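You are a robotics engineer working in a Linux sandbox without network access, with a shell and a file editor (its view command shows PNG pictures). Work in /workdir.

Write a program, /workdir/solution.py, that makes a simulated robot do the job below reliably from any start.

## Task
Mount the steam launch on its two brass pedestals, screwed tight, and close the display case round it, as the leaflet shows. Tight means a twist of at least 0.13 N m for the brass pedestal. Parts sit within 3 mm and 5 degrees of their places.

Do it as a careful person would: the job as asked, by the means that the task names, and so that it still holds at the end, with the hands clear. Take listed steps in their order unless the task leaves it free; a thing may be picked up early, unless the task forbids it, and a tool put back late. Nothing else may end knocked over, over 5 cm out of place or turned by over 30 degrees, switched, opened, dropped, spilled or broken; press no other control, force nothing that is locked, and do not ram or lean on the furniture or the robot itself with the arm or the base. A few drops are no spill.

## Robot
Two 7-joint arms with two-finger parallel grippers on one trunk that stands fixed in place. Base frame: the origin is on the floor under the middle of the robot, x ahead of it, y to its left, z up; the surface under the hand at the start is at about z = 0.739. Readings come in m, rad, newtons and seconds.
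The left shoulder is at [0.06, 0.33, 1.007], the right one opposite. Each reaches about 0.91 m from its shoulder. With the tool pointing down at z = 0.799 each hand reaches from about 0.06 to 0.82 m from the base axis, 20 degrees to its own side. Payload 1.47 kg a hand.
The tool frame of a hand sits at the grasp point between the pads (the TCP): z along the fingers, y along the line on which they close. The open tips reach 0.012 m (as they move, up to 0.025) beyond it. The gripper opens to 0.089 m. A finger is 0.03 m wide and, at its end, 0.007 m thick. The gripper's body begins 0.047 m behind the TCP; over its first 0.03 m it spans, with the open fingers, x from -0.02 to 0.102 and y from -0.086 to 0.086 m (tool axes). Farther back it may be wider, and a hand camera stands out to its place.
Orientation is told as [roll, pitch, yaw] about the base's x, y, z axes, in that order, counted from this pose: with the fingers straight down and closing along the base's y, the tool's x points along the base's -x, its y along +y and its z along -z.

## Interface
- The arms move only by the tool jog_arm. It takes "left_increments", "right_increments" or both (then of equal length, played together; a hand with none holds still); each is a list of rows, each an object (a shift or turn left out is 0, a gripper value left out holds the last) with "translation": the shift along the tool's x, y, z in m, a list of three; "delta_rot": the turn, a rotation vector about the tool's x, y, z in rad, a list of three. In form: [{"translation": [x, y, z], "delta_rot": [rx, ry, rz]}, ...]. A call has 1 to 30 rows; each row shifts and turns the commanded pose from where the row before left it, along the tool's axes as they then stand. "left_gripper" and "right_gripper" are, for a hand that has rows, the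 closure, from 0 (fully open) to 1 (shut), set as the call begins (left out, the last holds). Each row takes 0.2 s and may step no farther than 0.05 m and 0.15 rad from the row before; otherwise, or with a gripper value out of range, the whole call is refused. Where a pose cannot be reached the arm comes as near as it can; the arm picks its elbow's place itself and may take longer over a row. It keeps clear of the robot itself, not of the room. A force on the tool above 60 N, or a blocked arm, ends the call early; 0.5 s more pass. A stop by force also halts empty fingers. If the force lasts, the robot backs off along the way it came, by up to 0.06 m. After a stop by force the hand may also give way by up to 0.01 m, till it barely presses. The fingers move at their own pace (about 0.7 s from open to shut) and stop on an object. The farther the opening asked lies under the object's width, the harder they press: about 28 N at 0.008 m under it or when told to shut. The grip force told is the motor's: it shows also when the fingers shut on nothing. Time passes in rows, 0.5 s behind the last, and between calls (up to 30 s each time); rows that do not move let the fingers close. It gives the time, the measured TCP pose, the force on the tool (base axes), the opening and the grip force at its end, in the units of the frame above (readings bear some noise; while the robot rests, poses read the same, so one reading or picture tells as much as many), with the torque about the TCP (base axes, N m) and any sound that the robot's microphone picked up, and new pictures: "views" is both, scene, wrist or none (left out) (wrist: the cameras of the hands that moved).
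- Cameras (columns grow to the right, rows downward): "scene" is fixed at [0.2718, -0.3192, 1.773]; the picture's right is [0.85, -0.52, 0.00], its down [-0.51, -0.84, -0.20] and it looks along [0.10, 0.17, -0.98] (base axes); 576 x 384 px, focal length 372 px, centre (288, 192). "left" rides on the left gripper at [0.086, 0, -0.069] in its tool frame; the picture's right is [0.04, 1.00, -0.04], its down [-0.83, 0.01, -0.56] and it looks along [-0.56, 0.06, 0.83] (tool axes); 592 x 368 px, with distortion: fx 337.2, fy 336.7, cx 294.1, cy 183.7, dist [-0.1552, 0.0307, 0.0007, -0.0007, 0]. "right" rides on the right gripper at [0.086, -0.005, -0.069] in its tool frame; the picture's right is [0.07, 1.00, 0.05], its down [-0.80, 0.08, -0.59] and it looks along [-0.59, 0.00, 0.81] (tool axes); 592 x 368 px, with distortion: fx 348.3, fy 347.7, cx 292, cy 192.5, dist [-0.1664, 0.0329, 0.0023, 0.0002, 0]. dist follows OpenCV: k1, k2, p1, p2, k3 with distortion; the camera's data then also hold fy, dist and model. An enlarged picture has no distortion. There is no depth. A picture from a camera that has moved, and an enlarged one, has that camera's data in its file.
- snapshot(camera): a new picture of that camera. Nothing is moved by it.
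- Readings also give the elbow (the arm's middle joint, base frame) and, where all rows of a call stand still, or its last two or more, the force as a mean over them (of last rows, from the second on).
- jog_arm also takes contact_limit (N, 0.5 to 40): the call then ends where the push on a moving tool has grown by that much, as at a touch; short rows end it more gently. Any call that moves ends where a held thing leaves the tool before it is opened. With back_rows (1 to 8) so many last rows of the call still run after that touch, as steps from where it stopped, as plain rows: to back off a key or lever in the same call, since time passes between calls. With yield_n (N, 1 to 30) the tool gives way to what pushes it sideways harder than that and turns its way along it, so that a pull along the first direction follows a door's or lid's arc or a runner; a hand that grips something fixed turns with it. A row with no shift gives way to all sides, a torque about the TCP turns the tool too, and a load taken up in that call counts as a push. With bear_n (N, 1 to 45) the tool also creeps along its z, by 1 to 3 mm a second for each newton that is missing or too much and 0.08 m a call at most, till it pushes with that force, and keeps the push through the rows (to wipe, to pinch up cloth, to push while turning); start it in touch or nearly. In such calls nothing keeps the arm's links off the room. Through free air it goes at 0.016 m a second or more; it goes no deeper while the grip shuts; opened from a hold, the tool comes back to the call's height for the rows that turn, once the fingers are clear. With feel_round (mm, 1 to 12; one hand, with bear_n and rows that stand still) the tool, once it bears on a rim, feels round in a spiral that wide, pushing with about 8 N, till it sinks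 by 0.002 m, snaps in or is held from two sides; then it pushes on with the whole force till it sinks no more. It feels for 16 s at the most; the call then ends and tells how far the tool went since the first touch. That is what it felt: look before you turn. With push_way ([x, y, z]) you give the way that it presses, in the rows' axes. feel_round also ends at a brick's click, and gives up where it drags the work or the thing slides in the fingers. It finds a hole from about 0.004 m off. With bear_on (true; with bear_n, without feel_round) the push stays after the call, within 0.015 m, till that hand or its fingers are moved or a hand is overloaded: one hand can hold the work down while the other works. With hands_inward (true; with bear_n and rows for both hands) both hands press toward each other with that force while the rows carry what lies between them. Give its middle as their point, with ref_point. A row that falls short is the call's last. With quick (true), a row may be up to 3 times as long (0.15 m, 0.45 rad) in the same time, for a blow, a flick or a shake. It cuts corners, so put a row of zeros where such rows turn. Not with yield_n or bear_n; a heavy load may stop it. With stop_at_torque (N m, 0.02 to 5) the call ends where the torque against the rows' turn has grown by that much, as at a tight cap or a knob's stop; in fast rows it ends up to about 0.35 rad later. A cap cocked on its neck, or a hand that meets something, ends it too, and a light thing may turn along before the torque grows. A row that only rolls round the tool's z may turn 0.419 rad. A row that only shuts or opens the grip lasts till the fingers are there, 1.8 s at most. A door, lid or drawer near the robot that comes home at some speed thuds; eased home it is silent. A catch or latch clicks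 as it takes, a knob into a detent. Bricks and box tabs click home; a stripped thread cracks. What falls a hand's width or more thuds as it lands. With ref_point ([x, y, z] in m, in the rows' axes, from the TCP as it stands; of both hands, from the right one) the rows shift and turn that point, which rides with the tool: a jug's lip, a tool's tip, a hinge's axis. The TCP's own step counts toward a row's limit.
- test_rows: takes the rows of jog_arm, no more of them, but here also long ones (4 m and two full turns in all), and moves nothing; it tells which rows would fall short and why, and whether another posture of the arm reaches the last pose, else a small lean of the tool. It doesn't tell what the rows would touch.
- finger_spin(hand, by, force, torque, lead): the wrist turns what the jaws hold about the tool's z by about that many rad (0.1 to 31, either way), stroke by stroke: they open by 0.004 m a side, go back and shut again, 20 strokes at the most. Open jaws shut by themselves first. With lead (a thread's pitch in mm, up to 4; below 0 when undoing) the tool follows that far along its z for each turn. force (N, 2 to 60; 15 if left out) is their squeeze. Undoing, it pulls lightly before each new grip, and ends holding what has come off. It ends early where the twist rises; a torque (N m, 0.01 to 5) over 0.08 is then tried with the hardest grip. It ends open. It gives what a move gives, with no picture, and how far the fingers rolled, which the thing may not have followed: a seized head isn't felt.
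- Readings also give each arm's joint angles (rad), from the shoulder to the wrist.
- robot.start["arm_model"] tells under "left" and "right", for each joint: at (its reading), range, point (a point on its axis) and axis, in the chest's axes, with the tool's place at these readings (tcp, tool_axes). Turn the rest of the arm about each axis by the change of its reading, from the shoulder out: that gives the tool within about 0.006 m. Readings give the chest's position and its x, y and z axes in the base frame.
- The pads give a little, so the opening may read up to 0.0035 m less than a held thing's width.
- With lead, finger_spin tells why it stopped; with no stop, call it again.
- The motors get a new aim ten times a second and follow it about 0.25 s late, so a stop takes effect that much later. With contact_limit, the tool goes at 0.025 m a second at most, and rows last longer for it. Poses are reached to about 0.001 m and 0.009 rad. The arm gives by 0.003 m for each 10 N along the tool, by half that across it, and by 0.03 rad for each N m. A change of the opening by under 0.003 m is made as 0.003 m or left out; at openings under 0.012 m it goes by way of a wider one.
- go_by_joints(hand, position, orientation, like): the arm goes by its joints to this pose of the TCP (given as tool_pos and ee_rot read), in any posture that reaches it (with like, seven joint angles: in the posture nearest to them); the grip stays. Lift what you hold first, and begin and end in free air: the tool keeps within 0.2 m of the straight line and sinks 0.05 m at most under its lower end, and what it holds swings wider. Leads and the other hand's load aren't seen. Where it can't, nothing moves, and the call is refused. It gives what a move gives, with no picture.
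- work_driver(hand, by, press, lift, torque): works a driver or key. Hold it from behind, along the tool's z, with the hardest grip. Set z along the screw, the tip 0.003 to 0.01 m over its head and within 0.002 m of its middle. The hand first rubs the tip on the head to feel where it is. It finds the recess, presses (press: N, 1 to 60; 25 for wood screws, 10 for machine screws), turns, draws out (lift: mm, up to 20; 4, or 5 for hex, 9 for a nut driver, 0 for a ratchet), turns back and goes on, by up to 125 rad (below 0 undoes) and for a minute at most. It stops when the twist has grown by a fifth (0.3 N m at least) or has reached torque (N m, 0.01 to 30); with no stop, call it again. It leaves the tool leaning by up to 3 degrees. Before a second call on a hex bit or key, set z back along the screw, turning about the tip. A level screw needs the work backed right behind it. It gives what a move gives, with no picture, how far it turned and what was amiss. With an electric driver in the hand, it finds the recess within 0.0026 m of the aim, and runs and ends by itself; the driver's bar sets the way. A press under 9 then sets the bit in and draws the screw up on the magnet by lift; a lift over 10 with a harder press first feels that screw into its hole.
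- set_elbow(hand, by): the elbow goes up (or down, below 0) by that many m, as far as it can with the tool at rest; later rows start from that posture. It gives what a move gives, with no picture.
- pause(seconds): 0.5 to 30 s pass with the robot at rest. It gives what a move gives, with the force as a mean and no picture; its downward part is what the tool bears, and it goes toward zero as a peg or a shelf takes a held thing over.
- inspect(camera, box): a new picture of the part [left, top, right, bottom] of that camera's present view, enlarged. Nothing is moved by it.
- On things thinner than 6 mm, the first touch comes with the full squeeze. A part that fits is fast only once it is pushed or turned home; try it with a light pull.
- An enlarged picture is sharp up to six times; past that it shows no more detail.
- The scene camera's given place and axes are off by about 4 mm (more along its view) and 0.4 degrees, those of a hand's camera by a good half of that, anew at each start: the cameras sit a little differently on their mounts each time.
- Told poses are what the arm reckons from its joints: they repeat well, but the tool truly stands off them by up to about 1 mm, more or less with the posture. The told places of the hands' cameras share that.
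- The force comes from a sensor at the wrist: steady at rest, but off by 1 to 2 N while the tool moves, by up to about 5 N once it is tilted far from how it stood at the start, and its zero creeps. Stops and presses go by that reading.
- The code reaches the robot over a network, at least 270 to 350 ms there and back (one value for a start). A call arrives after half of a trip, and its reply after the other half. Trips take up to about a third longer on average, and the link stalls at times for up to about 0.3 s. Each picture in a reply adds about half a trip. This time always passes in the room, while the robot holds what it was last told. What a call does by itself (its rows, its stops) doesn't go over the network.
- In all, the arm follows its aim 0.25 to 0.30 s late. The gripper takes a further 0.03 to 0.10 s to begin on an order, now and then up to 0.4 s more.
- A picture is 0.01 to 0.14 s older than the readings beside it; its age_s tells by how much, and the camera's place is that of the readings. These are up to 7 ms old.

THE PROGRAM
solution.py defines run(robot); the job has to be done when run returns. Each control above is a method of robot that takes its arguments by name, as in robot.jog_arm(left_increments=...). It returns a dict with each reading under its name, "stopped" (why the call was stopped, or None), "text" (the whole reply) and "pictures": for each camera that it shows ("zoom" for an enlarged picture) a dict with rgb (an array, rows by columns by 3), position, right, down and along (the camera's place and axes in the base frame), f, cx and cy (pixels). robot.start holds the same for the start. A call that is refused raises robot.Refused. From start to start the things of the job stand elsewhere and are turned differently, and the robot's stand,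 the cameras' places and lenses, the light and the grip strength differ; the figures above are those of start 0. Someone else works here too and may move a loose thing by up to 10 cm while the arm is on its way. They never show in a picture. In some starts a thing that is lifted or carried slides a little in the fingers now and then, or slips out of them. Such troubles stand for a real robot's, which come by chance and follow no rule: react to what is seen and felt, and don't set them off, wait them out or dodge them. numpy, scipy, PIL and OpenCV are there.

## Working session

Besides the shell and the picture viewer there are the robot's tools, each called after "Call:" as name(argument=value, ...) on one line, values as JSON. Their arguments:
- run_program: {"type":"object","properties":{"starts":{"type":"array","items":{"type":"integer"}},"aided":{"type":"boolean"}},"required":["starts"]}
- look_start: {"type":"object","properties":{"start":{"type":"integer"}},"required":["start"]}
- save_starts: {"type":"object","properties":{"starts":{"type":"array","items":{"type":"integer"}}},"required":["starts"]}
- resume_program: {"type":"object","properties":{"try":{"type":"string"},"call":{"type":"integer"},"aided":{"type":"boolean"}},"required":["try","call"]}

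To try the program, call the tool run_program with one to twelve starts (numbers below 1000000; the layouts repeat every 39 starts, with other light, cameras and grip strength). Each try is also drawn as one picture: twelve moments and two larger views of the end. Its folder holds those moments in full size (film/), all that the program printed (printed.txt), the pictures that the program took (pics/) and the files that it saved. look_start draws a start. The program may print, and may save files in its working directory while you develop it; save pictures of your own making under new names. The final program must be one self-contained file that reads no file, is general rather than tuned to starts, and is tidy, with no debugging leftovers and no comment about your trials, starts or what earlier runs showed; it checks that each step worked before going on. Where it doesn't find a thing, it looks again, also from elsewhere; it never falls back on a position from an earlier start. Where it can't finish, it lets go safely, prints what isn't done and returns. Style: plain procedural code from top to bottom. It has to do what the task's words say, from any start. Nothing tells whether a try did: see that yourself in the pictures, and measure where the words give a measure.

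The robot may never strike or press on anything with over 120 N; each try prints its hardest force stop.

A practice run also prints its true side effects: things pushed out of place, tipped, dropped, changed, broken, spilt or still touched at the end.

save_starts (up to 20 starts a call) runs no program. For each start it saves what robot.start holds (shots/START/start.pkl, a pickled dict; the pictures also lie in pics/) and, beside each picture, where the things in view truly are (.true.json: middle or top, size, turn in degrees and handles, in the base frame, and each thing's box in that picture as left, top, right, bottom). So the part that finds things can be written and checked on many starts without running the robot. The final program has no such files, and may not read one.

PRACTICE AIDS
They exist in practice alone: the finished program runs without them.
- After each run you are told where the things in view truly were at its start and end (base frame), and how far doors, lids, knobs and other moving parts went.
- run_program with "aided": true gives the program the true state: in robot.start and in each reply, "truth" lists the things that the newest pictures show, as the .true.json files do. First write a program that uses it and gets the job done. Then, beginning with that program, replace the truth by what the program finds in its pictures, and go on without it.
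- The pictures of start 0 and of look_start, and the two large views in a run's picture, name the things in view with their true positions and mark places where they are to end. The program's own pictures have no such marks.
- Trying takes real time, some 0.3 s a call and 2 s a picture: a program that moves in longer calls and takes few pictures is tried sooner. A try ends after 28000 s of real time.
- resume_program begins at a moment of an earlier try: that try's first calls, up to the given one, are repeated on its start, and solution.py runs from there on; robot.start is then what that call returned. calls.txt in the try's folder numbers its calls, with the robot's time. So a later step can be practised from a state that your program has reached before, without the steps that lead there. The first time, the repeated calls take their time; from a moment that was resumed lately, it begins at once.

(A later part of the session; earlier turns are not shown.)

```bash
cd /workdir/dev && sed -n 700,1180p /tmp/final.py
```

```text
            felt = np.median(some[nearest[:max(enough, len(some) // 3)]], 0)
        known["felt"].setdefault(view["camera"], felt)
    return tint - np.float32(felt)


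def paint_density(tint, paint):
    looks = np.float32([look for name, look in PAINTS.items() if name.startswith(paint)])
    return sum(np.exp(-0.5 * np.sum(((tint - mean) / spread) ** 2, -1)) / (15.75 * spread.prod())
               for mean, spread in looks)


def picture_density(tint):
    """How common each pixel's colour is in its picture."""
    cell = np.array([0.025, 0.03, 0.12])
    index = np.ravel_multi_index(np.moveaxis((tint / cell + (24, 12, 20)).astype(int), -1, 0), (64, 64, 32), "clip")
    counts = np.bincount(index.ravel(), minlength=64 * 64 * 32).reshape(64, 64, 32)
    return ndimage.gaussian_filter(counts / index.size / cell.prod(), 1.0).ravel()[index]


def cover(view, points):
    """The pixels within the outline of the points."""
    mask = np.zeros(view["rgb"].shape[:2], np.uint8)
    pixels = project(view, points)
    pixels = pixels[np.abs(pixels).max(1) < 5000]
    if len(pixels):
        cv2.fillConvexPoly(mask, cv2.convexHull(pixels.round().astype(np.int32)), 1)
    return cv2.dilate(mask, np.ones((7, 7), np.uint8)) > 0


def unobstructed(view):
    shown = np.pad(np.ones(np.subtract(view["rgb"].shape[:2], 2), bool), 1)
    for finger in finger_corners(view["width"]):
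        shown &= ~cover(view, carry(view["tool"], finger))
    return shown


def evidence(view, name):
    """For each paint of the thing, a map of how much the pixels speak for it, the other things allowed for."""
    tint, shown = tints(view), unobstructed(view)
    usual = picture_density(tint) if name == "launch" else np.sqrt(0.3 * picture_density(tint))
    for shape, frame in things_but(name, view=view):
        for solid in shape:
            if solid["paint"] in PAINTS and solid["paint"] != "felt":
                lines = place(frame, np.linspace(solid["edges"][:, 0], solid["edges"][:, 1], 4))
                covered = cover(view, lines.reshape(-1, 3))
                usual[covered] += 2 * paint_density(tint[covered], solid["paint"])
    odds = {paint: paint_density(tint, paint) / usual for paint in sorted(set(SKINS[kind_of(name)][2]) & set(PAINTS))}
    return {paint: np.float32(shown * np.log((9 + 36 * ratio) / (15 + ratio))) for paint, ratio in odds.items()}


def colour_scores(name, frames, views, maps, count=900):
    """How well the pictures' colours agree with the thing standing in each of the frames."""
    points, normals, paints = (part[:count] for part in SKINS[kind_of(name)])
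    total = np.zeros(len(frames))
    for view, paint_maps in zip(views, maps):
        seen = np.float32(inverse(eye_of(view)) @ frames)
        axes = seen[:, :3, :3].transpose(0, 2, 1)
        for paint, paint_map in paint_maps.items():
            if np.any(paints == paint):
                local = np.float32(points[paints == paint] * known["size"]) @ axes + seen[:, None, :3, 3]
                facing = -np.sum(np.float32(normals[paints == paint]) @ axes * local, 2) / np.linalg.norm(local, axis=2)
                total += np.sum(np.maximum(facing, 0) * sample(paint_map, through_lens(view, local)), 1)
    return total / len(points) / len(views)


def resting(name, rotations, points):
    """Frames with these rotations, the thing's middle over the points and its lowest corner at their height."""
    corners = corners_of(name)
    frames = pose(rotations, points - rotations @ ((corners.min(0) + corners.max(0)) / 2))
    frames[:, 2, 3] = points[:, 2] - (rotations[:, 2] @ corners[ConvexHull(corners).vertices].T).min(1)
    return frames


def hunt(name, views, ground, low, high, tries=30000):
    """The frame that fits the colours best, between low and high x, y, height, yaw, pitch and roll on the ground."""
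    maps = [evidence(view, name) for view in views]
    length = np.ptp(corners_of(name), axis=0).max()
    stride = np.array([0.1 * length + 0.002, 0.1 * length + 0.002, 0.008, 0.2 + 0.008 / length, 0.12, 0.3])
    values = CHANCE.uniform(low, high, (tries, 1, 6))
    for count, kept, brood in ((60, 1500, 1), (200, 240, 12), (200, 100, 25), (200, 50, 40), (300, 24, 50),
                               (300, 12, 60), (500, 6, 70), (500, 4, 80), (500, 2, 100), (900, 1, 100), (900, 1, 1)):
        rows = values.reshape(-1, 6)
        frames = ground @ resting(name, Rotation.from_euler("ZYX", rows[:, 3:]).as_matrix(), rows[:, :3])
        scores = colour_scores(name, frames, views, maps, count).reshape(values.shape[:2])
        best = values[np.arange(len(values)), scores.argmax(1)][np.argsort(-scores.max(1))[:kept]]
        steps = CHANCE.normal(size=(len(best), brood, 6)) * stride * np.linspace(0, 1, brood)[:, None]
        values, stride = np.clip(best[:, None] + steps, low, high), 0.8 * stride
    return frames[scores.argmax()]


# ---------------------------------------------------------------- fitting shapes to edges

CAMERA_SPREAD = (0.002, 0.002, 0.005, 0.004, 0.004, 0.004, 0.004)
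LOOSE = (0.01, 0.01, 0.01, 0.2, 0.2, 0.2)
LEVEL = (0.01, 0.01, 0.01, 1e-5, 1e-5, 0.2)
SLIDING = (0.01, 0.01, 1e-6, 1e-5, 1e-5, 0.2)
CREEPING = (0.0005, 0.0005, 1e-6, 1e-5, 1e-5, 0.005)
HIDING_NOTHING = ("glass", "window", "felt")


def behind(view, points, shape, frame):
    to_shape = inverse(frame)
    pieces = [piece for solid in shape if solid["paint"] not in HIDING_NOTHING for piece in solid["pieces"]]
    return hidden(carry(to_shape, eye_of(view)[:3, 3]) / known["size"], carry(to_shape, points) / known["size"], pieces)


def visible_edges(view, shape, frame, others):
    """Points, some pixels apart, on those edges of the shape that the view shows, and the edges' directions."""
    edges = np.concatenate([solid["edges"] for solid in shape])
    clear = np.concatenate([np.full(len(solid["edges"]), solid["paint"] == "glass") for solid in shape])
    eye = carry(inverse(frame), eye_of(view)[:3, 3]) / known["size"]
    sight = eye - edges[:, :2].mean(1)
    facing = np.einsum("nk,nfk->nf", sight, edges[:, 2:]) > 0
    sharp = np.sum(edges[:, 2] * edges[:, 3], 1) < 0.75
    shown = (facing[:, 0] != facing[:, 1]) | (facing[:, 0] & sharp) | clear
    spans = edges[:, 1] - edges[:, 0]
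    lengths = view["focal"][0] * np.linalg.norm(np.cross(spans, unit(sight)), axis=1) / np.linalg.norm(sight, axis=1)
    ends = np.cumsum(lengths * shown)
    marks = np.arange(2.0, ends[-1], 5.0)
    which = np.searchsorted(ends, marks)
    shares = 1 - (ends[which] - marks) / lengths[which]
    points = edges[which, 0] + shares[:, None] * spans[which]
    keep = np.flatnonzero(in_frame(view, project(view, place(frame, points)), 4))
    spots = place(frame, points[keep])
    covered = behind_fingers(view, spots)
    for other_shape, other_frame in [(shape, frame), *others]:
        covered |= behind(view, spots, other_shape, other_frame)
    keep = keep[~covered]
    return points[keep], unit(spans[which[keep]]), which[keep], shares[keep]


def edge_marks(view, shape, frame, others, reach):
    """For points on the shape's edges, the steps in colour that lie across them within reach (m)."""
    points, directions, which, shares = visible_edges(view, shape, frame, others)
    if len(points) < 3:
        return None
    spots = place(frame, points)
    pixels = project(view, spots)
    tangents = unit(project(view, place(frame, points + 0.2 * MM * directions)) - pixels)
    normals = tangents[:, ::-1] * (1, -1)
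    grain = np.linalg.norm(spots - eye_of(view)[:3, 3], axis=1) / view["focal"][0]
    half = int(np.clip(reach / np.median(grain), 3, 70)) + 3
    offsets = np.arange(-half, half + 1.0)
    image = view["rgb"].astype(np.float32)
    across = pixels[:, None] + offsets[:, None] * normals[:, None]
    profile = np.mean([sample(image, across + k * tangents[:, None]) for k in (-2.4, -1.2, 0, 1.2, 2.4)], 0)
    slope = np.linalg.norm(ndimage.gaussian_filter1d(profile, 0.9, axis=1, order=1), axis=2)
    strength = slope / (ndimage.gaussian_filter1d(profile.mean(2), 2, axis=1) + 40)
    left, middle, right = slope[:, :-2], slope[:, 1:-1], slope[:, 2:]
    peaks = (middle > left) & (middle >= right)
    finer = np.where(peaks, 0.5 * (left - right) / np.minimum(left - 2 * middle + right, -1e-6), 0)
    weights = peaks * np.clip((strength[:, 1:-1] - 0.012) / 0.06, 0, 1)
    best = np.argsort(-weights, 1)[:, :8]
    return {"view": view, "points": points, "pixels": pixels, "normals": normals, "grain": grain,
            "which": which, "shares": shares,
            "at": np.take_along_axis(offsets[1:-1] + finer, best, 1), "weights": np.take_along_axis(weights, best, 1)}


def pull_of_edges(marks, offsets, blur):
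    """Where the near steps in colour pull each point (pixels), and how surely."""
    width = np.maximum(blur / marks["grain"], 0.7)[:, None]
    near = marks["weights"] * np.exp(-0.5 * ((marks["at"] - offsets[:, None]) / width) ** 2)
    total = near.sum(1)
    return (near * marks["at"]).sum(1) / np.maximum(total, 1e-9), total / (total + 0.25)


def fit(name, frame, views, doubt, freedom, resize=0.0, cameras=()):
    """Lay a part's shape on the edges in the views, from a frame that is up to doubt (m) off.

    freedom tells how far it may shift along and turn about its own axes, resize how far the parts' size may change.
    The cameras named are corrected too. Gives the frame and the share of its edges that were seen.
    """
    shape = shape_of(name)
    middle = corners_of(name)[:, 2].max() / 2 * Z
    spread = np.r_[freedom, CAMERA_SPREAD * len(cameras), [resize] * bool(resize)]
    values = np.concatenate([np.zeros(6), *(known["fix"][camera] for camera in cameras), [0] * bool(resize)])
    size = known["size"]

    def adopt(trial):
        known["fix"].update({camera: trial[6 + 7 * i:13 + 7 * i] for i, camera in enumerate(cameras)})
        known["size"] = size + trial[-1] * bool(resize)
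        return frame @ shift(middle) @ nudge(trial[:6]) @ shift(-middle)

    def offsets(trial):
        moved = adopt(trial)
        return np.concatenate([np.sum((project(m["view"], place(moved, m["points"])) - m["pixels"]) * m["normals"], 1)
                               for m in found])

    support = 0.0
    for blur in np.geomspace(doubt, 0.15 * MM, int(np.log2(doubt / MM) + 5)):
        found = [edge_marks(view, shape, adopt(values), things_but(name, view=view), 3 * blur) for view in views]
        found = [marks for marks in found if marks]
        if not found:
            return frame, 0.0
        marks = {key: np.concatenate([m[key] for m in found]) for key in ("grain", "at", "weights")}
        now = offsets(values)
        slopes = np.transpose([offsets(values + step) - now for step in 1e-6 * np.eye(len(values))]) / 1e-6
        for _ in range(12):
            wanted, sure = pull_of_edges(marks, now, blur)
            weights = sure / np.maximum(2 * blur / marks["grain"], 1.5) ** 2
            change = np.linalg.solve(slopes.T @ (slopes * weights[:, None]) + np.diag(spread ** -2),
                                     slopes.T @ (weights * (wanted - now)) - values * spread ** -2)
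            values, now = values + change, now + slopes @ change
        support = np.mean(sure > 0.25)
    return adopt(values), support


# ---------------------------------------------------------------- finding glass by its outline

HEADINGS = 18


def unexplained(view, name):
    """How much each pixel counts: not at all on the fingers or on other things' edges, and less beyond the board."""
    marked = np.zeros(view["rgb"].shape[:2], np.uint8)
    for shape, frame in things_but(name, view=view):
        points, directions = visible_edges(view, shape, frame, [])[:2]
        dashes = project(view, place(frame, np.stack([points - 0.004 * directions, points + 0.004 * directions], 1)))
        cv2.polylines(marked, dashes.round().astype(np.int32), False, 1, 4)
    rim = np.linspace([(-170, y, 0) for y in range(-400, 401, 40)], [(200, y, 0) for y in range(-400, 401, 40)], 10)
    over_board = cover(view, spot(known["at"]["board"], rim.reshape(-1, 3)))
    return np.float32(unobstructed(view) * (marked == 0) * (0.4 + 0.6 * over_board))


def edge_map(view):
    """For each heading and pixel, how much a straight edge stands out there from noise and grain: -0.5 to 1."""
    if "edges" not in view:
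        image = np.log(view["rgb"].astype(np.float32) + 20) @ np.float32([(1, 1, 0), (1, -1, 1), (1, 0, -1)])
        y, x = np.mgrid[-12:13, -12:13]
        layers = []
        for angle in np.arange(HEADINGS) * np.pi / HEADINGS:
            along, across = x * np.cos(angle) + y * np.sin(angle), y * np.cos(angle) - x * np.sin(angle)
            energy = cv2.filter2D(image, -1, across * np.exp(-0.5 * ((along / 5) ** 2 + across ** 2))) ** 2
            energy = cv2.GaussianBlur(energy, (0, 0), 1.1)
            around = cv2.GaussianBlur(np.log(energy + 0.3 * np.median(energy[::4, ::4], (0, 1)) + 1e-9), (0, 0), 7)
            layers.append(np.clip(np.log(np.sum(energy / np.exp(around), 2) / 3.2 + 1e-9), -0.5, 1))
        view["edges"] = np.float32(layers)
    return view["edges"]


def edge_scores(lines, views, maps, count):
    """How well each straight line, given by its two ends, lies along edges in the views."""
    total = 0
    for view, edges in zip(views, maps):
        first, last = np.moveaxis(carry(inverse(eye_of(view)), lines), -2, 0)
        pixels = through_lens(view, np.linspace(first, last, count + 1, dtype=np.float32))
        layer = np.rint(heading(np.diff(pixels, axis=0).T) * HEADINGS / np.pi).astype(int) % HEADINGS
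        column, row = np.rint((pixels[1:] + pixels[:-1]).T / 2).astype(int)
        total += edges.ravel()[np.ravel_multi_index((layer, row, column), edges.shape, "clip")].T
    return total.mean(0) / len(views)


def straight_edges(view, edges):
    """Pairs of rays to the ends of the longest straight edges."""
    ends, lengths = [np.zeros((2, 2))], [0]
    for layer, angle in zip(edges, np.arange(HEADINGS) * np.pi / HEADINGS):
        for outline in cv2.findContours(np.uint8(layer > 0.3), cv2.RETR_LIST, cv2.CHAIN_APPROX_NONE)[0]:
            if len(outline) > 36:
                direction, middle = cv2.fitLine(outline, cv2.DIST_HUBER, 0, 0.01, 0.01).reshape(2, 2)
                along = (outline[:, 0] - middle) @ direction
                if abs(direction @ level(angle)[:2]) > np.cos(0.7 * np.pi / HEADINGS):
                    ends.append(middle + np.outer((along.min() + 3, along.max() - 3), direction))
                    lengths.append(np.ptp(along) * sample(layer, np.linspace(*ends[-1], 9)).mean())
    return rays(view, np.array(ends)[np.argsort(lengths)[-150:]]).reshape(-1, 2, 3)


def within_search(lines, near):
    local = lines - (*near[:2], known["at"]["board"][2, 3])
    return np.all((np.linalg.norm(local, axis=-1) < 0.27) & (local[..., 2] > -0.016), -1)


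def nearness(points, near):
    return 1 / (1 + (np.linalg.norm((points - near)[..., :2], axis=-1) / 0.16) ** 4)


def lines_in_space(views, maps, near):
    """Where the straight edges of any two views meet over the table: the lines' ends."""
    sights = [(eye_of(view)[:3, 3], straight_edges(view, edges)) for view, edges in zip(views, maps)]
    lines = []
    for (eye, ends), (other_eye, other_ends) in permutations(sights, 2):
        normals = unit(np.cross(other_ends[:, 0], other_ends[:, 1]))
        depths = (normals @ (other_eye - eye)) / (ends @ normals.T + 1e-9)
        points = eye + np.einsum("nem,nek->nmek", depths, ends)
        spans = other_ends[:, 1] - other_ends[:, 0]
        along = np.einsum("nmek,mk->nme", unit(points - other_eye), spans) / (np.sum(spans ** 2, 1)[:, None] + 1e-12)
        lines.append(points[(along.max(2) > -0.3) & (along.min(2) < 0.3)])
    lines = np.concatenate(lines)
    return lines[within_search(lines, near)]


def pane_outlines(name, frames):
    half, height = sized((PANE_LENGTH[kind_of(name)] / 2, PANE_HEIGHT))
    ring = np.array([(-half, 0, 0, 1), (half, 0, 0, 1), (half, 0, height, 1), (-half, 0, height, 1)])
    return np.einsum("...ij,sej->...sei", frames, np.stack([ring, np.roll(ring, -1, 0)], 1))[..., :3]


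def panes_along(name, lines):
    """For each line, a frame by chance in which one of the pane's edges lies along it."""
    along = unit(lines[:, 1] - lines[:, 0])
    inward = unit(np.cross(along, CHANCE.normal(size=along.shape)))
    is_side = CHANCE.random((len(lines), 1)) < 0.4
    sides = sized((PANE_LENGTH[kind_of(name)], PANE_HEIGHT))
    length, breadth = np.where(is_side, sides[::-1], sides).T[..., None]
    play = np.abs(length - np.linalg.norm(lines[:, 1] - lines[:, 0], axis=1, keepdims=True))
    middle = lines.mean(1) + along * play * CHANCE.uniform(-0.5, 0.5, play.shape) + inward * breadth / 2
    x, z = np.where(is_side, inward, along), np.where(is_side, along, inward)
    return pose(np.stack([x, np.cross(z, x), z], 2), middle - z * sides[1] / 2)


def flipped(frame):
    return frame @ turn_about(sized(PANE_HEIGHT / 2) * Z, np.pi * X)


def settle_outlines(name, frames, views, maps, near):
    """Shake groups of frames into the few in which the pane's outline lies best on the edges."""
    half, middle = sized(PANE_LENGTH[kind_of(name)] / 2), shift(sized(PANE_HEIGHT / 2) * Z)
    stride = 0.004 / np.array([1, 1, 1, 0.06, half, half])
    for count, kept, brood in ((5, 300, 40), (5, 150, 60), (6, 80, 60), (8, 50, 60), (10, 30, 60), (12, 20, 60),
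                               (16, 12, 60), (20, 4, 1)):
        outlines = pane_outlines(name, frames)
        scores = np.mean(edge_scores(outlines, views, maps, count) + within_search(outlines, near) - 1, -1)
        scores *= nearness((frames @ middle)[..., :3, 3], near)
        best = frames[np.arange(len(frames)), scores.argmax(1)][np.argsort(-scores.max(1))]
        marks = np.c_[(best @ middle)[:, :3, 3], 0.03 * np.abs(best[:, :3, 0])]
        best = best[~np.tril(cdist(marks, marks) < 0.005, -1).any(1)][:kept]
        steps = CHANCE.normal(size=(len(best), brood, 6)) * stride * np.linspace(0, 1, brood)[:, None]
        frames, stride = best[:, None] @ middle @ nudge(steps) @ inverse(middle), 0.8 * stride
    return [frame if frame[2, 2] > 0 else flipped(frame) for frame in best]


def lying_flat(middles, yaws):
    """For each middle and each yaw, the frame of a pane that lies on its face."""
    lying = turn(np.pi / 2 * X) @ shift(-sized(PANE_HEIGHT / 2) * Z)
    return shift(middles)[:, None] @ np.array([turn(yaw * Z) @ lying for yaw in yaws])


def bedded(name, frame):
    """A pane that seems to lie nearly flat on the felt lies quite flat."""
    corners, height = pane_outlines(name, frame)[:, 0], known["at"]["board"][2, 3] + sized(PANE_THICKNESS / 2)
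    if np.abs(corners[:, 2] - height).max() > 0.005:
        return frame
    return lying_flat([(*corners.mean(0)[:2], height)], [heading(frame[:3, 0])])[0, 0]


def seeds_about(name, frame):
    spread = (0.008, 0.006, 0.003, 0.05, 0.01, 10 / PANE_LENGTH[kind_of(name)])
    return frame @ nudge(CHANCE.normal(size=(60, 100, 6)) * spread * np.sign(np.arange(100))[:, None])


def seeds_on_lines(name, views, maps, near):
    lines = np.concatenate([lines_in_space(views, maps, near), pane_outlines(name, known["at"][name])])
    lengths = np.minimum(np.linalg.norm(lines[:, 1] - lines[:, 0], axis=1), 0.07)
    scores = edge_scores(lines, views, maps, 12) * lengths ** 0.4 * nearness(lines.mean(1), near)
    return panes_along(name, np.repeat(lines[np.argsort(-scores)[:300]], 200, 0)).reshape(-1, 40, 4, 4)


def seeds_on_felt(name):
    spots = spot(known["at"]["board"], [(x, y, 1.5) for x in range(-156, 157, 3) for y in range(-369, 370, 3)])
    return lying_flat(spots[distance_to(spots + 0.003 * Z, clutter(name)) > 0.035], np.arange(0, np.pi, 0.06))


def edge_maps(name, views):
    return [edge_map(view) * unexplained(view, name) for view in views]


def hunt_pane(name, views, near, *seeds):
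    """The pane's likeliest frame that the seeds lead to, its share of edges seen, and how much they stand out."""
    maps = edge_maps(name, views)
    frames = [frame for groups in seeds for frame in settle_outlines(name, groups, views, maps, near)]
    fits = [fit(name, frame, views, 0.0015, LOOSE) for frame in (seeds[0][0, 0], *frames)]
    fits = [(frame, seen, edge_scores(pane_outlines(name, frame), views, maps, 20).mean()) for frame, seen in fits]
    return max(fits, key=lambda found: sum(found[1:]))


# ---------------------------------------------------------------- room to move

def other(hand):
    return HANDS[1 - HANDS.index(hand)]


def hand_balls(hand, width):
    """Balls (x, y, z, radius) that fill the gripper and its camera, in the tool's frame."""
    gap, tip = width / 2 / MM, tip_length(width) / MM
    layers = ((3.5, 3.5, 3.5, 11.5, 5), (11, 4.5, 4.5, 10.5, 4), (20, 6, 6, 9, 3), (30, 8, 8, 7, 2),
              (43, 15, 14, 3, 2), (60, 21, 20, 0, 1))
    balls = [(x, side * (gap + out), tip - back, radius) for back, out, radius, span, count in layers
             for x in np.linspace(-span, span, count) for side in (-1, 1)]
    balls += [(0, side * y, z, radius) for side in (-1, 1)
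              for y, z, radius in ((gap / 2 + 33, tip - 85, 20), (10, -67, 21), (28, -67, 21), (22, -92, 33))]
    balls += [(-48, -9, -90, 17), (-48, 9, -90, 17), (-46, 0, -108, 23)]
    balls += [(0, 0, -125, 42), (0, 0, -165, 45), (0, 0, -205, 48), (0, 0, -247, 50)]
    camera = carry(known["mount"][hand], -0.015 * Z) / MM
    return MM * np.array(balls + [(*camera, 26), (*(camera + (35, 0, -130)) / 2, 13)])


def arm_balls(hand, tools, width, elbow, wrist):
    """Centres of the balls that fill hand and arm at each tool pose, and their radii."""
    balls = hand_balls(hand, width)
    centres = np.einsum("nij,kj->nki", tools[:, :3, :3], balls[:, :3]) + tools[:, None, :3, 3]
    hinge = unit(np.cross(wrist - tools[:, :3, 3], tools[:, :3, 2]))
    crank = elbow + 0.075 * unit(np.cross(wrist - elbow, Z))
    links = [wrist + 0.05 * hinge, wrist - 0.05 * hinge, crank, *np.linspace(wrist, elbow, 5)]
    return np.concatenate([centres, np.stack(links, 1)], 1), np.r_[balls[:, 3], 0.058, 0.058, 0.09, [0.065] * 5]


def distance_to(points, things):
    """About how far each point is from the nearest of the things."""
    nearest = np.full(points.shape[:-1], 1.0)
    for shape, frame in things:
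        local = carry(inverse(frame), points) / known["size"]
        for solid in shape:
            corners = solid["rings"].reshape(-1, 3)
            beyond = np.maximum(corners.min(0) - local, local - corners.max(0))
            away = np.linalg.norm(np.maximum(beyond, 0), axis=-1) + np.minimum(beyond.max(-1), 0)
            near = away < 0.02 + 0.15 * np.ptp(corners, axis=0).max()
            if near.any():
                closer = np.min([(local[near] @ p[:, :3].T + p[:, 3]).max(1) for p in solid["pieces"]], 0)
                away[near] = np.maximum(away[near], closer)
            nearest = np.minimum(nearest, away)
    return nearest


def outline_points(name):
    """Points along the edges of the box round a part, in its frame."""
    corners = corners_of(name)
    axes = [np.linspace(low, high, int((high - low) / 0.03) + 2) for low, high in zip(corners.min(0), corners.max(0))]
    return np.stack(np.meshgrid(*axes), -1).reshape(-1, 3)


def room(hand, tools, width, ignore=(), load=None, parked=True):
    """For each tool pose, the gap between the arm (and the load's points, in the tool's frame) and all else.

    The other arm counts as parked, or as where it is now.
    """
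    tools = np.reshape(tools, (-1, 4, 4))
    centres, radii = arm_balls(hand, tools, width, *postures(hand, tools)[2:])
    if load is not None:
        centres = np.concatenate([np.einsum("nij,kj->nki", tools[:, :3, :3], load) + tools[:, None, :3, 3], centres], 1)
        radii = np.r_[np.zeros(len(load)), radii]
    things = things_but(*ignore, *known["held"].get(hand, ())[:1]) + surroundings()
    gaps = distance_to(centres, things)
    for side, girth, count in ((hand, 0.11, -8), (other(hand), 0.14, None)):
        column = centres[:, :count] - shoulder_of(side)
        column[..., 2] = np.maximum(column[..., 2], 0)
        gaps[:, :count] = np.minimum(gaps[:, :count], np.linalg.norm(column, axis=-1) - girth)
    if not parked or other(hand) in known["parked"]:
        joints = (postures(other(hand), known["parked"][other(hand)])[0][0] if parked else joints_of(other(hand)))
        elbow, wrist, tool = arm_at(other(hand), joints)
        theirs, their_radii = arm_balls(other(hand), tool[None], opening(other(hand)), elbow[None], wrist[None])
        between_arms = cdist(centres.reshape(-1, 3), theirs[0, -30:]) - their_radii[-30:]
        gaps = np.minimum(gaps, between_arms.min(1).reshape(gaps.shape) - 0.03)
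    return (gaps - radii).min(1)


def ease(hand, tools):
    """For each tool pose, how well the arm reaches it: under 0 not at all, 1 with all to spare."""
    joints, spare, _, wrist = postures(hand, tools)
    out = np.linalg.norm((wrist - shoulder_of(hand))[:, :2], axis=1)
    return np.min([(spare - 0.004) / 0.04, (out - 0.12) / 0.1, (3.08 - joints[:, 3]) / 0.4,
                   (2.0 - np.abs(joints[:, 0])) / 0.3, (1.9 - np.abs(joints[:, 4])) / 0.4,
                   (joints[:, 5] - 0.3) / 0.3, (2.7 - joints[:, 5]) / 0.3,
                   (3.02 - np.abs(joints[:, 6])) / 0.2, np.ones(len(spare))], 0)


def load_points(hand):
    if hand not in known["held"]:
        return None
    name, grip = known["held"][hand]
    return carry(grip, outline_points(name))


def within_reach(hand, tools):
    """The tool poses, drawn in level toward the shoulder where the arm would be stretched."""
    tools = np.array(tools).reshape(-1, 4, 4)
    for _ in range(3):
        _, spare, _, wrist = postures(hand, tools)
        inward = unit(shoulder_of(hand) - wrist) * (1, 1, 0)
        tools[:, :3, 3] += inward * (np.maximum(0.006 - spare, 0) / np.maximum(np.sum(inward ** 2, 1), 0.1))[:, None]
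    return tools
```

```bash
cd /workdir/dev && sed -n 1180,1640p /tmp/final.py
```

```text
def swings(hand, goal):
    """Ways to the goal that turn the tool as the joints would: with the TCP going straight, if it can, and round.

    What can roll is brought away from the table's edge before it is turned.
    """
    start, first, last = known["aim"][hand], joints_of(hand), postures(hand, goal)[0][0]
    count = int(np.abs(last - first).max() / 0.12 + apart(start, goal)[0] / 0.06) + 2
    curved = np.array([start, *(arm_at(hand, joints)[2] for joints in np.linspace(first, last, count)[1:-1]), goal])
    straight = curved.copy()
    shares = np.linspace(0, 1, count)
    if known["held"].get(hand, [""])[0] in PEDESTALS:
        shares = np.minimum(np.arange(count) / (1 + apart(start, goal)[0] // 0.06), 1)
    straight[:, :3, 3] = start[:3, 3] + np.outer(shares, (goal - start)[:3, 3])
    for swing, height in product((straight, curved), min(start[2, 3], goal[2, 3]) + np.arange(0, 0.33, 0.025)):
        corners = within_reach(hand, [raised(frame, max(0, height - frame[2, 3])) for frame in swing])
        jump = np.abs(np.diff(postures(hand, corners)[0], axis=0)).max()
        if swing is curved or (ease(hand, corners).min() > 0 and jump < 0.3):
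            corners = [start, *corners, goal]
            yield [frame for a, b in zip(corners, corners[1:]) if sum(apart(a, b)) > 1e-6
                   for frame in line(a, b, 0.02)] or [goal]


def way_to(hand, goal, width):
    """Poses that lead to the goal: up, across and down, no higher than needed. None if there is no free way."""
    start, load = known["aim"][hand], load_points(hand)
    ends = room(hand, [start, goal], width, load=load, parked=False)
    least, best = 0.03, None
    for path in swings(hand, goal):
        places = np.array(path)[:, :3, 3]
        wanted = np.min([gap - 0.003 + 0.1 * np.linalg.norm((places - end[:3, 3])[:, :2], axis=1)
                         for gap, end in zip(ends, (start, goal))], 0)
        gaps = room(hand, path, width, load=load, parked=False)
        lack = np.max(np.minimum(wanted, 0.03) - gaps)
        if lack < least - 0.001 and gaps.min() > min(0, ends.min() - 0.003):
            least, best = lack, thinned(start, path) + [goal]
        if least <= 0:
            break
    return best


def thinned(start, path):
    """As few poses of the path as make rows of an allowed length."""
    kept = [start]
    for frame, following in zip(path, path[1:]):
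        distance, angle = apart(kept[-1], following)
        if distance > 0.042 or angle > 0.14 or angle_between(frame[:3, 3] - kept[-1][:3, 3],
                                                               following[:3, 3] - frame[:3, 3]) > 0.6:
            kept.append(frame)
    return kept[1:] + path[-1:]


def raise_elbow(hand, slack):
    """Bring the arm back to its upright posture if it has drifted and the tool has room to sway."""
    tool, joints, reading = tool_pose(hand), joints_of(hand), known["reading"]
    wanted, _, elbow, _ = (part[0] for part in postures(hand, tool))
    wanted = joints + wrap(wanted - joints)
    sway = apart(arm_at(hand, joints)[2], arm_at(hand, (joints + wanted) / 2)[2])
    drifted = np.linalg.norm(elbow - reading[hand + "_elbow"]) > slack or abs(joints[2]) > 0.6
    if drifted and room(hand, tool, opening(hand), load=load_points(hand), parked=False) > np.dot(sway, (1, 0.1)) + 0.003:
        act("go_by_joints", hand=hand, position=reading[hand + "_tool_pos"], orientation=reading[hand + "_ee_rot"],
            like=wanted.tolist())
        known["aim"][hand] = tool_pose(hand)


def rise_clear(hand, width):
    """Go up till the hand, opened that wide, and its load are clear of everything."""
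    heights = np.arange(0, 0.2, 0.01)
    tools = [raised(known["aim"][hand], height) for height in heights]
    if first := np.argmax(room(hand, tools, width, load=load_points(hand), parked=False) > 0.008):
        lift(hand, heights[first])


def travel(hand, goal, width=None):
    """Go to the goal through free air, in stages so short that the elbow can't drift to the wall or the table."""
    if width and width > opening(hand) + 0.003:
        rise_clear(hand, width)
    path = way_to(hand, goal, width or opening(hand))
    if not path:
        raise Trouble(f"the {hand} hand finds no free way")
    joints, _, elbows, wrists = postures(hand, [known["aim"][hand], *path])
    elbows, wrists = carry(inverse(table_frame()), [elbows, wrists])
    slack = np.clip(np.minimum(elbows[1:, 1] + WALL * MM - 0.15, wrists[1:, 2] - 0.12), 0.025, 0.2)
    drift = np.cumsum(np.abs(np.diff(joints, axis=0)) @ (0.1, 0, 0, 0, 0.02, 0, 0.03) / slack)
    for stage in np.split(np.arange(len(path)), np.flatnonzero(np.diff(drift // 1)) + 1):
        raise_elbow(hand, slack[stage[0]:].min() / 2)
        if not follow(hand, [path[i] for i in stage], width):
            raise Trouble(f"the {hand} hand was stopped on its way")
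    steady(hand, 0.85)


def is_parked(hand):
    return known["parked"].get(hand) is known["aim"][hand]


def park(hand):
    """Put the hand aside, as far out as the room allows; with a load, over where it took that."""
    if hand in known["held"]:
        travel(hand, known["lifted"])
    elif not is_parked(hand):
        side = 1 if hand == "left" else -1
        options = np.array([(out, yaw) for out in np.arange(-0.3, 0.8, 0.1) for yaw in np.arange(0, 6.2, 0.3)])
        poses = [shift(shoulder_of(hand) + 0.31 * level(side * out) + 0.06 * Z) @ turn(yaw * Z)
                 @ pose(TOOL_DOWN, (0, 0, 0)) for out, yaw in options]
        merit = (options[:, 0] + 2 * ease(hand, poses) - 0.3 * effort(hand, poses)
                 + 100 * np.minimum(room(hand, poses, FULL_OPENING), 0.05))
        travel(hand, poses[np.argmax(merit)])
        known["parked"][hand] = known["aim"][hand]


def effort(hand, tools):
    """How far the joint that turns most has to go to each tool pose."""
    return np.abs(postures(hand, tools)[0] - joints_of(hand)).max(1)


def viewing_pose(hand, target, way, slant, distance):
    """The tool pose whose camera looks at the target, heading that way and slanting off the vertical."""
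    along = np.sin(slant) * level(way) - np.cos(slant) * Z
    right = level(way + np.pi / 2)
    eye = pose(np.transpose([right, np.cross(along, right), along]), target - distance * along)
    return eye @ turn(-0.1 * X) @ inverse(known["mount"][hand])


def share_in_sight(hand, tool, name, points):
    """How many of a part's points no other thing hides from the hand's camera at that tool pose."""
    view = {"told": tool @ known["mount"][hand], "camera": hand}
    return 1 - np.mean(np.any([behind(view, points, *thing) for thing in things_but(name)], 0))


def best_view(hand, name, points, distance, slant, ways=(), unlike=()):
    """The tool pose and heading of a free view of the points, near one of the ways; None if there is none."""
    points = np.reshape(points, (-1, 3))
    headings = np.arange(0, 6.2, np.pi / 12) + sum(ways[:1])
    options = np.array([(way, max(slant + more, 0.05), distance + farther) for way in headings
                        for more in (0, -0.2, 0.2, 0.4) for farther in (0, 0.05, 0.12, 0.2)])
    poses = np.array([viewing_pose(hand, points.mean(0), *option) for option in options])
    easy = ease(hand, poses)
    usable = np.flatnonzero((easy > 0.1) & (room(hand, poses, FULL_OPENING, parked=False) > 0.025))
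    if not len(usable):
        return None
    options, poses = options[usable], poses[usable]
    cost = 0.12 * effort(hand, poses) - 0.3 * easy[usable] + 1.5 * np.abs(options[:, 1] - slant) + 4 * options[:, 2]
    if ways:
        cost += np.abs(wrap(options[:, :1] - ways)).min(1)
    for earlier in unlike:
        cost += 1.5 * np.maximum(0, 1.4 - np.abs(wrap(options[:, 0] - earlier)))
    for i in np.argsort(cost)[:40]:
        cost[i] -= 3 * share_in_sight(hand, poses[i], name, points)
    return next(((poses[i], options[i, 0]) for i in np.argsort(cost)[:40:3] if way_to(hand, poses[i], opening(hand))),
                None)


def go_to_see(hand, name, *wishes, **more):
    """Bring the hand's camera, or else the other one, to its best view. Gives that hand and the view's heading."""
    for looker in (hand, other(hand)):
        if looker not in known["held"]:
            park(other(looker))
            if view := best_view(looker, name, *wishes, **more):
                travel(looker, view[0], FULL_OPENING)
                return looker, view[1]
    known["lost"].add(name)
    raise Trouble(f"there is no view of the {name}")


# ---------------------------------------------------------------- choosing grips

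def tips_at(point, along, across, width):
    """The tool pose with the finger tips at the point, pointing along and closing across."""
    return pose(np.transpose([np.cross(across, along), across, along]), point - tip_length(width) * along)


def both_ways(point, along, across, width, play, cost):
    """A grip, with the camera on either side: the tool in the part's frame before and after the fingers shut."""
    return [{"tool": tool, "shut": tool, "across": across, "width": width, "wedge": 0, "open": width + play,
             "cost": cost} for tool in (tips_at(point, along, side * across, width) for side in (-1, 1))]


def foot_width():
    return sized(2 * FOOT_RADIUS * np.cos(np.pi / 12))


def foot_grips():
    """On the flats of an upright pedestal's foot, from above."""
    return [grip for flat in np.arange(6) * np.pi / 6
            for grip in both_ways(3 * MM * Z, -Z, level(flat), foot_width(), 0.011, 0)]


def upper_flat(frame):
    return level(np.round(heading(frame[2, :3]) / FLAT) * FLAT)


def side_grips(frame):
    """On the flats of a lying pedestal's foot; it swings square to fingers that come a little askew."""
    up, grips = upper_flat(frame), []
    for lean, skew in product((0.35, 0.17, 0, -0.17), (0, -0.2, 0.2)):
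        back = np.cos(lean) * up + np.sin(lean) * Z
        tips = (2.8 * MM - foot_width() / 2 + 0.015 * abs(np.sin(lean))) * up + (0.015 * np.cos(lean) - 0.5 * MM) * Z
        grips += [dict(grip, tool=turn_about(0.005 * Z, skew * up) @ grip["tool"])
                  for grip in both_ways(tips, -back, np.cross(Z, up), foot_width(), 0.011, 3 * abs(skew))]
    return grips


def any_grips(frame):
    """Any way to get hold of a pedestal: on two flats or end to end, with any part of the finger tips."""
    up, grips = frame[2, :3], []
    pinches = [(level(i * FLAT), foot_width(), FOOT_HEIGHT / 2) for i in range(6)]
    for across, width, height in pinches + [(Z, sized(PEDESTAL_HEIGHT), PEDESTAL_HEIGHT / 2)]:
        if abs(across @ up) < 0.6:
            aside = unit(np.cross(across, up))
            for lean, off, depth in product(np.linspace(-1, 1, 11), (0, -0.01, 0.01), (0.002, 0.005, 0.009)):
                along = np.sin(lean) * aside + np.cos(lean) * np.cross(across, aside)
                grips += both_ways(sized(height) * Z + depth * along + off * np.cross(across, along), along, across,
                                   width, 0.009, abs(lean) / 2 + abs(across @ up) + 30 * abs(off) + 0.002 / depth)
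    return grips


def launch_grips(most_roll=60):
    """Across the hull from above, or over the ends of the cabin's roof from any side."""
    grips = []
    for x, pitch in product((-3, -18, 12), (0, -0.25, 0.25, -0.5, 0.5)):
        along = np.sin(pitch) * X - np.cos(pitch) * Z
        grips += both_ways(sized((x, 0, DECK)) + 0.014 * along, along, Y, sized(BEAM), 0.014,
                           abs(x + 3) / 60 + abs(pitch))
    for roll in np.radians(np.arange(-most_roll, most_roll + 1, 10)):
        back, edge = np.sin(roll) * Y + np.cos(roll) * Z, np.cos(roll) * Y - np.sin(roll) * Z
        slope = np.tan(np.clip(abs(roll), 1e-6, 1.5))
        corner = (sized((-39.8, 0, 48.1)) + 2 * MM * Z
                  + np.sign(roll) * np.clip(3.7 * (1 / slope - slope), -3, 15) * MM * Y)
        grips += both_ways(corner - np.sign(roll) * 0.015 * edge, -back, X, sized(49), 0.008, 1 + abs(roll))
    return grips


def keel_grips():
    """On the keel and the cabin's roof of a launch that lies on its side."""
    grips = []
    for side, lean in product((-1, 1), (0, -0.3, 0.3)):
        along = np.sin(lean) * X + side * np.cos(lean) * Y
        grips += both_ways(sized((-22, 0, (KEEL + ROOF) / 2)) + 0.008 * along, along, Z, sized(ROOF - KEEL), 0.01,
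                           2.5 + abs(lean))
    return grips


def edge_grips(point, outward, lean, depth, cost):
    """On a pane's edge, leaning in the pane's plane."""
    along = np.sin(lean) * np.cross(Y, outward) - np.cos(lean) * outward
    return both_ways(point + depth * (1 - 0.35 * abs(lean)) * along, along, Y, sized(PANE_THICKNESS), 0.013,
                     cost + 12 * abs(point[0]) + abs(lean))


def pane_grips(name):
    """On the top edge of a standing pane. A fallen one is taken by any edge, with a finger scooping under it."""
    half, height = sized((PANE_LENGTH[kind_of(name)] / 2, PANE_HEIGHT))
    edges = [(height * Z + share * half * X, Z) for share in (0, -0.3, 0.3, -0.6, 0.6)]
    if known["at"][name][2, 2] > 0.99:
        return [grip for edge, lean, depth in product(edges, np.linspace(-0.8, 0.8, 9), (0.028, 0.019, 0.012))
                for grip in edge_grips(*edge, lean, depth, 0.112 / depth - 4)]
    edges += [(height * Z + side * (half - 0.01) * X, Z) for side in (-1, 1)]
    edges += [(share * height * Z + side * half * X, side * X) for side in (-1, 1) for share in (0.6, 0.85)]
    grips = []
    for (point, outward), flip, lean, depth, scoop in product(edges, (np.eye(4), flipped(np.eye(4))),
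                                                              np.linspace(-0.8, 0.8, 5), (0.025, 0.015, 0.009),
                                                              (0, 0.25, 0.5, 0.7, 0.9)):
        upper = np.copysign(1, (known["at"][name] @ flip)[2, 1]) * Y
        wedge = round((depth * np.cos(lean) + 0.012 * abs(lean)) * np.tan(scoop) / 0.004) * 0.004
        tilt = flip @ turn_about(point, scoop * np.cross(outward, upper)) @ shift((wedge / 2 + 0.007 * scoop) * upper)
        grips += [dict(grip, tool=tilt @ grip["tool"], wedge=wedge + 0.004 * scoop, open=grip["open"] + wedge)
                  for grip in edge_grips(point, outward, lean, depth, 2.5 * scoop + 0.025 / depth - 1)]
    return grips


def knob_grips():
    grips = []
    for yaw in np.arange(12) * np.pi / 12:
        for lean in (0, -0.25, 0.25, -0.5, 0.5):
            along = np.sin(lean) * level(yaw) - np.cos(lean) * Z
            grips += both_ways(sized(26.2) * Z + (0.009 - 0.005 * abs(lean)) * along, along, level(yaw + np.pi / 2),
                               sized(2 * KNOB_RADIUS), 0.014, 1.5 * abs(lean) + 0.3 * abs(np.cos(yaw)))
    return grips


def way_out(frame, grip):
    """The direction from which the fingers come to a part: from above, as far as the gripped faces allow."""
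    across = frame[:3, :3] @ grip["across"]
    way = Z - abs(across[2]) * (frame @ grip["tool"])[:3, 2]
    return unit(way - way @ across * across)


def merit_of(hand, tools, width, ignore=(), rise=0.04, ups=Z):
    """How good it is to come down from the rise to each tool pose: 0 at best, under -50 if it can't be done."""
    tools = np.reshape(tools, (-1, 4, 4))
    easy = np.minimum(ease(hand, tools), ease(hand, raised(tools, rise, ups)))
    merit = np.full(len(tools), -100.0)
    free, ups = easy > 0, np.broadcast_to(ups, (len(tools), 3))
    for height in np.unique(np.minimum((0, 0.015, 0.04, 0.07), rise)):
        free[free] = room(hand, raised(tools, height, ups)[free], width, ignore) > 0.5 * MM
    gaps = room(hand, raised(tools, 0.008, ups)[free], width, ignore)
    merit[free] = 100 * np.minimum(gaps - 0.01, 0) - 2 * (1 - easy[free]) ** 3
    for failed in known["failed"]:
        merit -= 1.5 * np.exp(-np.sum(((tools - failed) * (1, 1, 2, 30)) ** 2, (1, 2)))
    return merit


def plan_carry(name, grips, goals, rise=0.04, costs=0):
    """The best hand and grip, and their merit, for taking the part to one of the goals; None if there is no way."""
    frame, plans = known["at"][name], []
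    tools, shut, widths, prices = (np.array([grip[key] for grip in grips]) for key in ("tool", "shut", "open", "cost"))
    tools, ups = frame @ tools, np.array([way_out(frame, grip) for grip in grips])
    for hand, width in product(HANDS, np.unique(widths)):
        chosen = np.flatnonzero(widths == width)
        chosen = chosen[room(hand, tools[chosen], width) > -0.002]
        merit = merit_of(hand, tools[chosen], width, [name], ups=ups[chosen]) - prices[chosen]
        chosen, merit = chosen[merit > -50], merit[merit > -50]
        if len(chosen) and len(goals):
            placing = merit_of(hand, np.array(goals)[:, None] @ shut[chosen], width, [name], rise)
            merit += np.max(placing.reshape(len(goals), -1) - np.reshape(costs, (-1, 1)), 0)
        if np.any(merit > -50):
            plans.append((hand, grips[chosen[merit.argmax()]], merit.max()))
    return max(plans, key=lambda plan: plan[2], default=None)


def plan_launch(name):
    return plan_carry(name, launch_grips(), [launch_goal()], 0.1)


def plan_pane(name, sides, costs=0):
    return plan_carry(name, pane_grips(name), slot_frames(name, sides), sized(POST_TOP - FLOOR) + 0.015, costs)


def plan_lid(name):
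    return plan_carry(name, knob_grips(), lid_goals(), 0.035)


# ---------------------------------------------------------------- finding the parts

def hunt_on_board(name, views, reach=1.0, yaws=(-3.5, 3.5), rolls=None, heights=None, pitch=0.0):
    """The frame in which a part most likely rests on or beside the board, within reach of where it was."""
    board = known["at"]["board"]
    x, y, _ = carry(inverse(board), middle_of(name if name in known["at"] else "board"))
    roll = {"launch": 2.2, "pedestal": 1.85}.get(kind_of(name), 0)
    low, high = zip(np.clip((x - reach, x + reach), -0.25, 0.3), np.clip((y - reach, y + reach), -0.55, 0.45),
                    heights or ((-0.014, 0.026) if roll else (-0.002, 0.006)), yaws, (-pitch, pitch),
                    rolls or (-roll, roll))
    frame = hunt(name, views, board, low, high, 5000 if reach < 0.05 else 36000 if roll or pitch else 10000)
    if name == "base":
        frame[2, 3] = board[2, 3]
        frame = frame @ turn(np.pi * Z * (frame[:3, 0] @ known["at"].get(name, frame)[:3, 0] < 0))
    return frame


def look_round(hand, name, points, distance, slants, margin=None):
    """Pictures of the points from different sides; enlarged ones, if a margin is given."""
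    ways, views = [], []
    for slant in slants:
        hand, way = go_to_see(hand, name, points, distance, slant, unlike=ways)
        ways.append(way)
        views.append(close_up(hand, points, margin) if margin else snapshot(hand))
    return views


def nearer_hand(point):
    return "left" if point[1] > 0 else "right"


def find_board():
    """Look down from in front of both shoulders and find the board. Gives the pictures."""
    height = TABLE_HEIGHT + BOARD_THICKNESS * MM
    views = []
    bounds = (0.35, -0.25, TABLE_HEIGHT, -0.4, 0, 0), (0.65, 0.3, TABLE_HEIGHT, 0.4, 0, 0)
    known["at"]["board"] = shift((0.45, 0.1, height))
    for hand, side in zip(HANDS, (1, -1)):
        raise_elbow(hand, 0.02)
        travel(hand, viewing_pose(hand, np.array([0.54, side * 0.26, height]), np.pi, 0.15, 0.46), FULL_OPENING)
        views.append(snapshot(hand))
    board = hunt("board", views, np.eye(4), *bounds, 4000)
    known["at"]["board"], support = fit("board", board, views, 0.012, SLIDING, 0.03)
    if support < 0.4:
        raise Trouble("the board is not to be found")
    return views


def overview(swerve=0.0):
    """A picture of each half of the board, from above."""
    board, views = known["at"]["board"], []
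    for hand, side in zip(HANDS, (1, -1)):
        way = heading(-board[:3, 0]) + side * swerve
        point = spot(board, (-70 + 60 * abs(swerve), side * (130 + 60 * abs(swerve)), 0))
        views.append(snapshot(go_to_see(hand, "board", point, 0.42, 0.2, ways=[way])[0]))
    return views


def place_roughly(names, views):
    for name in names:
        frames = [hunt_on_board(name, views)]
        if name in known["taken"] and name not in PEDESTALS:
            frames += [hunt_on_board(name, views, 0.15, rolls=rolls, heights=heights, pitch=0.6) for rolls, heights in
                       (((-3, 0.2), (-0.014, 0.05)), ((-0.2, 3), (-0.014, 0.05)), ((-0.5, 0.5), (0.05, 0.145)))]
        frame, support = frames[0], 0
        if name not in PEDESTALS:
            freedom = LOOSE if name == "launch" or name in known["taken"] else SLIDING
            frame, support = max((fit(name, one, views, 0.005, freedom) for one in frames), key=lambda found: found[1])
        known["at"][name] = frame if support > 0.6 else frames[0]


def touch_floor(hand):
    """The height at which the base stands, as the finger tips find it on its floor; None if they can't get there."""
    floor = spot(known["at"]["base"], (0, 0, FLOOR))
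    tools = [tips_at(floor + 0.008 * Z, -Z, level(yaw), 0) for yaw in np.arange(0, 6.2, 0.3)]
    merit = merit_of(hand, tools, 0.03, rise=0.13) - 0.05 * effort(hand, tools)
    if merit.max() < -50:
        return None
    travel(hand, raised(tools[merit.argmax()], 0.13), 0)
    if not glance(hand, "base", (1e-6,) * 6):
        raise Trouble("the base has moved")
    glide(hand, raised(tools[merit.argmax()], 0.012))
    lower(hand, 0.035, 2.5)
    height = carry(tool_pose(hand), tip_length(0) * Z)[2] - sized(FLOOR)
    lift(hand, 0.13, 0.03)
    return height


def study_base(hand):
    """Look closely at the base and touch it. Gives its frame, the pictures and its height by touch."""
    before = known["at"]["base"]
    views = look_round(hand, "base", carry(before, outline_points("base")), 0.36, (0.4,), 0.005)
    for end in (1, -1):
        tops = spot(before, [(end * POST_X, side * POST_Y, POST_TOP) for side in (-1, 1)])
        views += look_round(hand, "base", tops, 0.17, (0.7, 0.3), 0.015)
    base, support = fit("base", before, views, 0.005, LEVEL, 0.02, [hand])
    if support < 0.7:
        raise Trouble("the base has moved")
    known["at"]["base"] = base
    return base, views, touch_floor(hand)


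def calibrate(near_hand):
    """Measure the base with both hands, and with it the parts' size and the hands' cameras."""
    studies = {hand: study_base(hand) for hand in (other(near_hand), near_hand)}
    for hand, (base, views, height) in studies.items():
        base[2, 3] = known["at"]["board"][2, 3] = height or studies[near_hand][2] or base[2, 3]
        known["at"]["base"] = fit("base", base, views, 0.002, SLIDING, 0.02, [hand])[0]


def find_plate(hand):
    """Turn the base's frame so that the name plate lies on its -y side."""
    base = known["at"]["base"]
    if base[0, 1] < 0:
        base = base @ turn(np.pi * Z)
    plate, wood = (spot(base, [(i * x, -61, z) for x in xs for i in (-1, 1) for z in (13, 15, 17)])
                   for xs in (range(2, 36, 3), range(60, 110, 4)))
    hand, _ = go_to_see(hand, "name plate", plate - 0.003 * base[:3, 1], 0.22, 0.8, ways=[heading(base[:3, 1])])
    view = close_up(hand, wood)
    redness = tints(view)[..., 0]
    contrast = np.median(sample(redness, project(view, wood))) - np.median(sample(redness, project(view, plate)))
    known["at"]["base"] = base if contrast > 0.12 else base @ turn(np.pi * Z)


def find_panes():
    """Measure the panes that have not been out of the rack, and by them where its slots are."""
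    board, views = known["at"]["board"], []
    for way, slant in ((0.6, 0.4), (1.57, 0.5), (2.6, 0.4)):
        hand, _ = go_to_see("left", "rack", spot(board, (20, 250, 70)), 0.3, slant, ways=[way + heading(board[:3, 0])])
```

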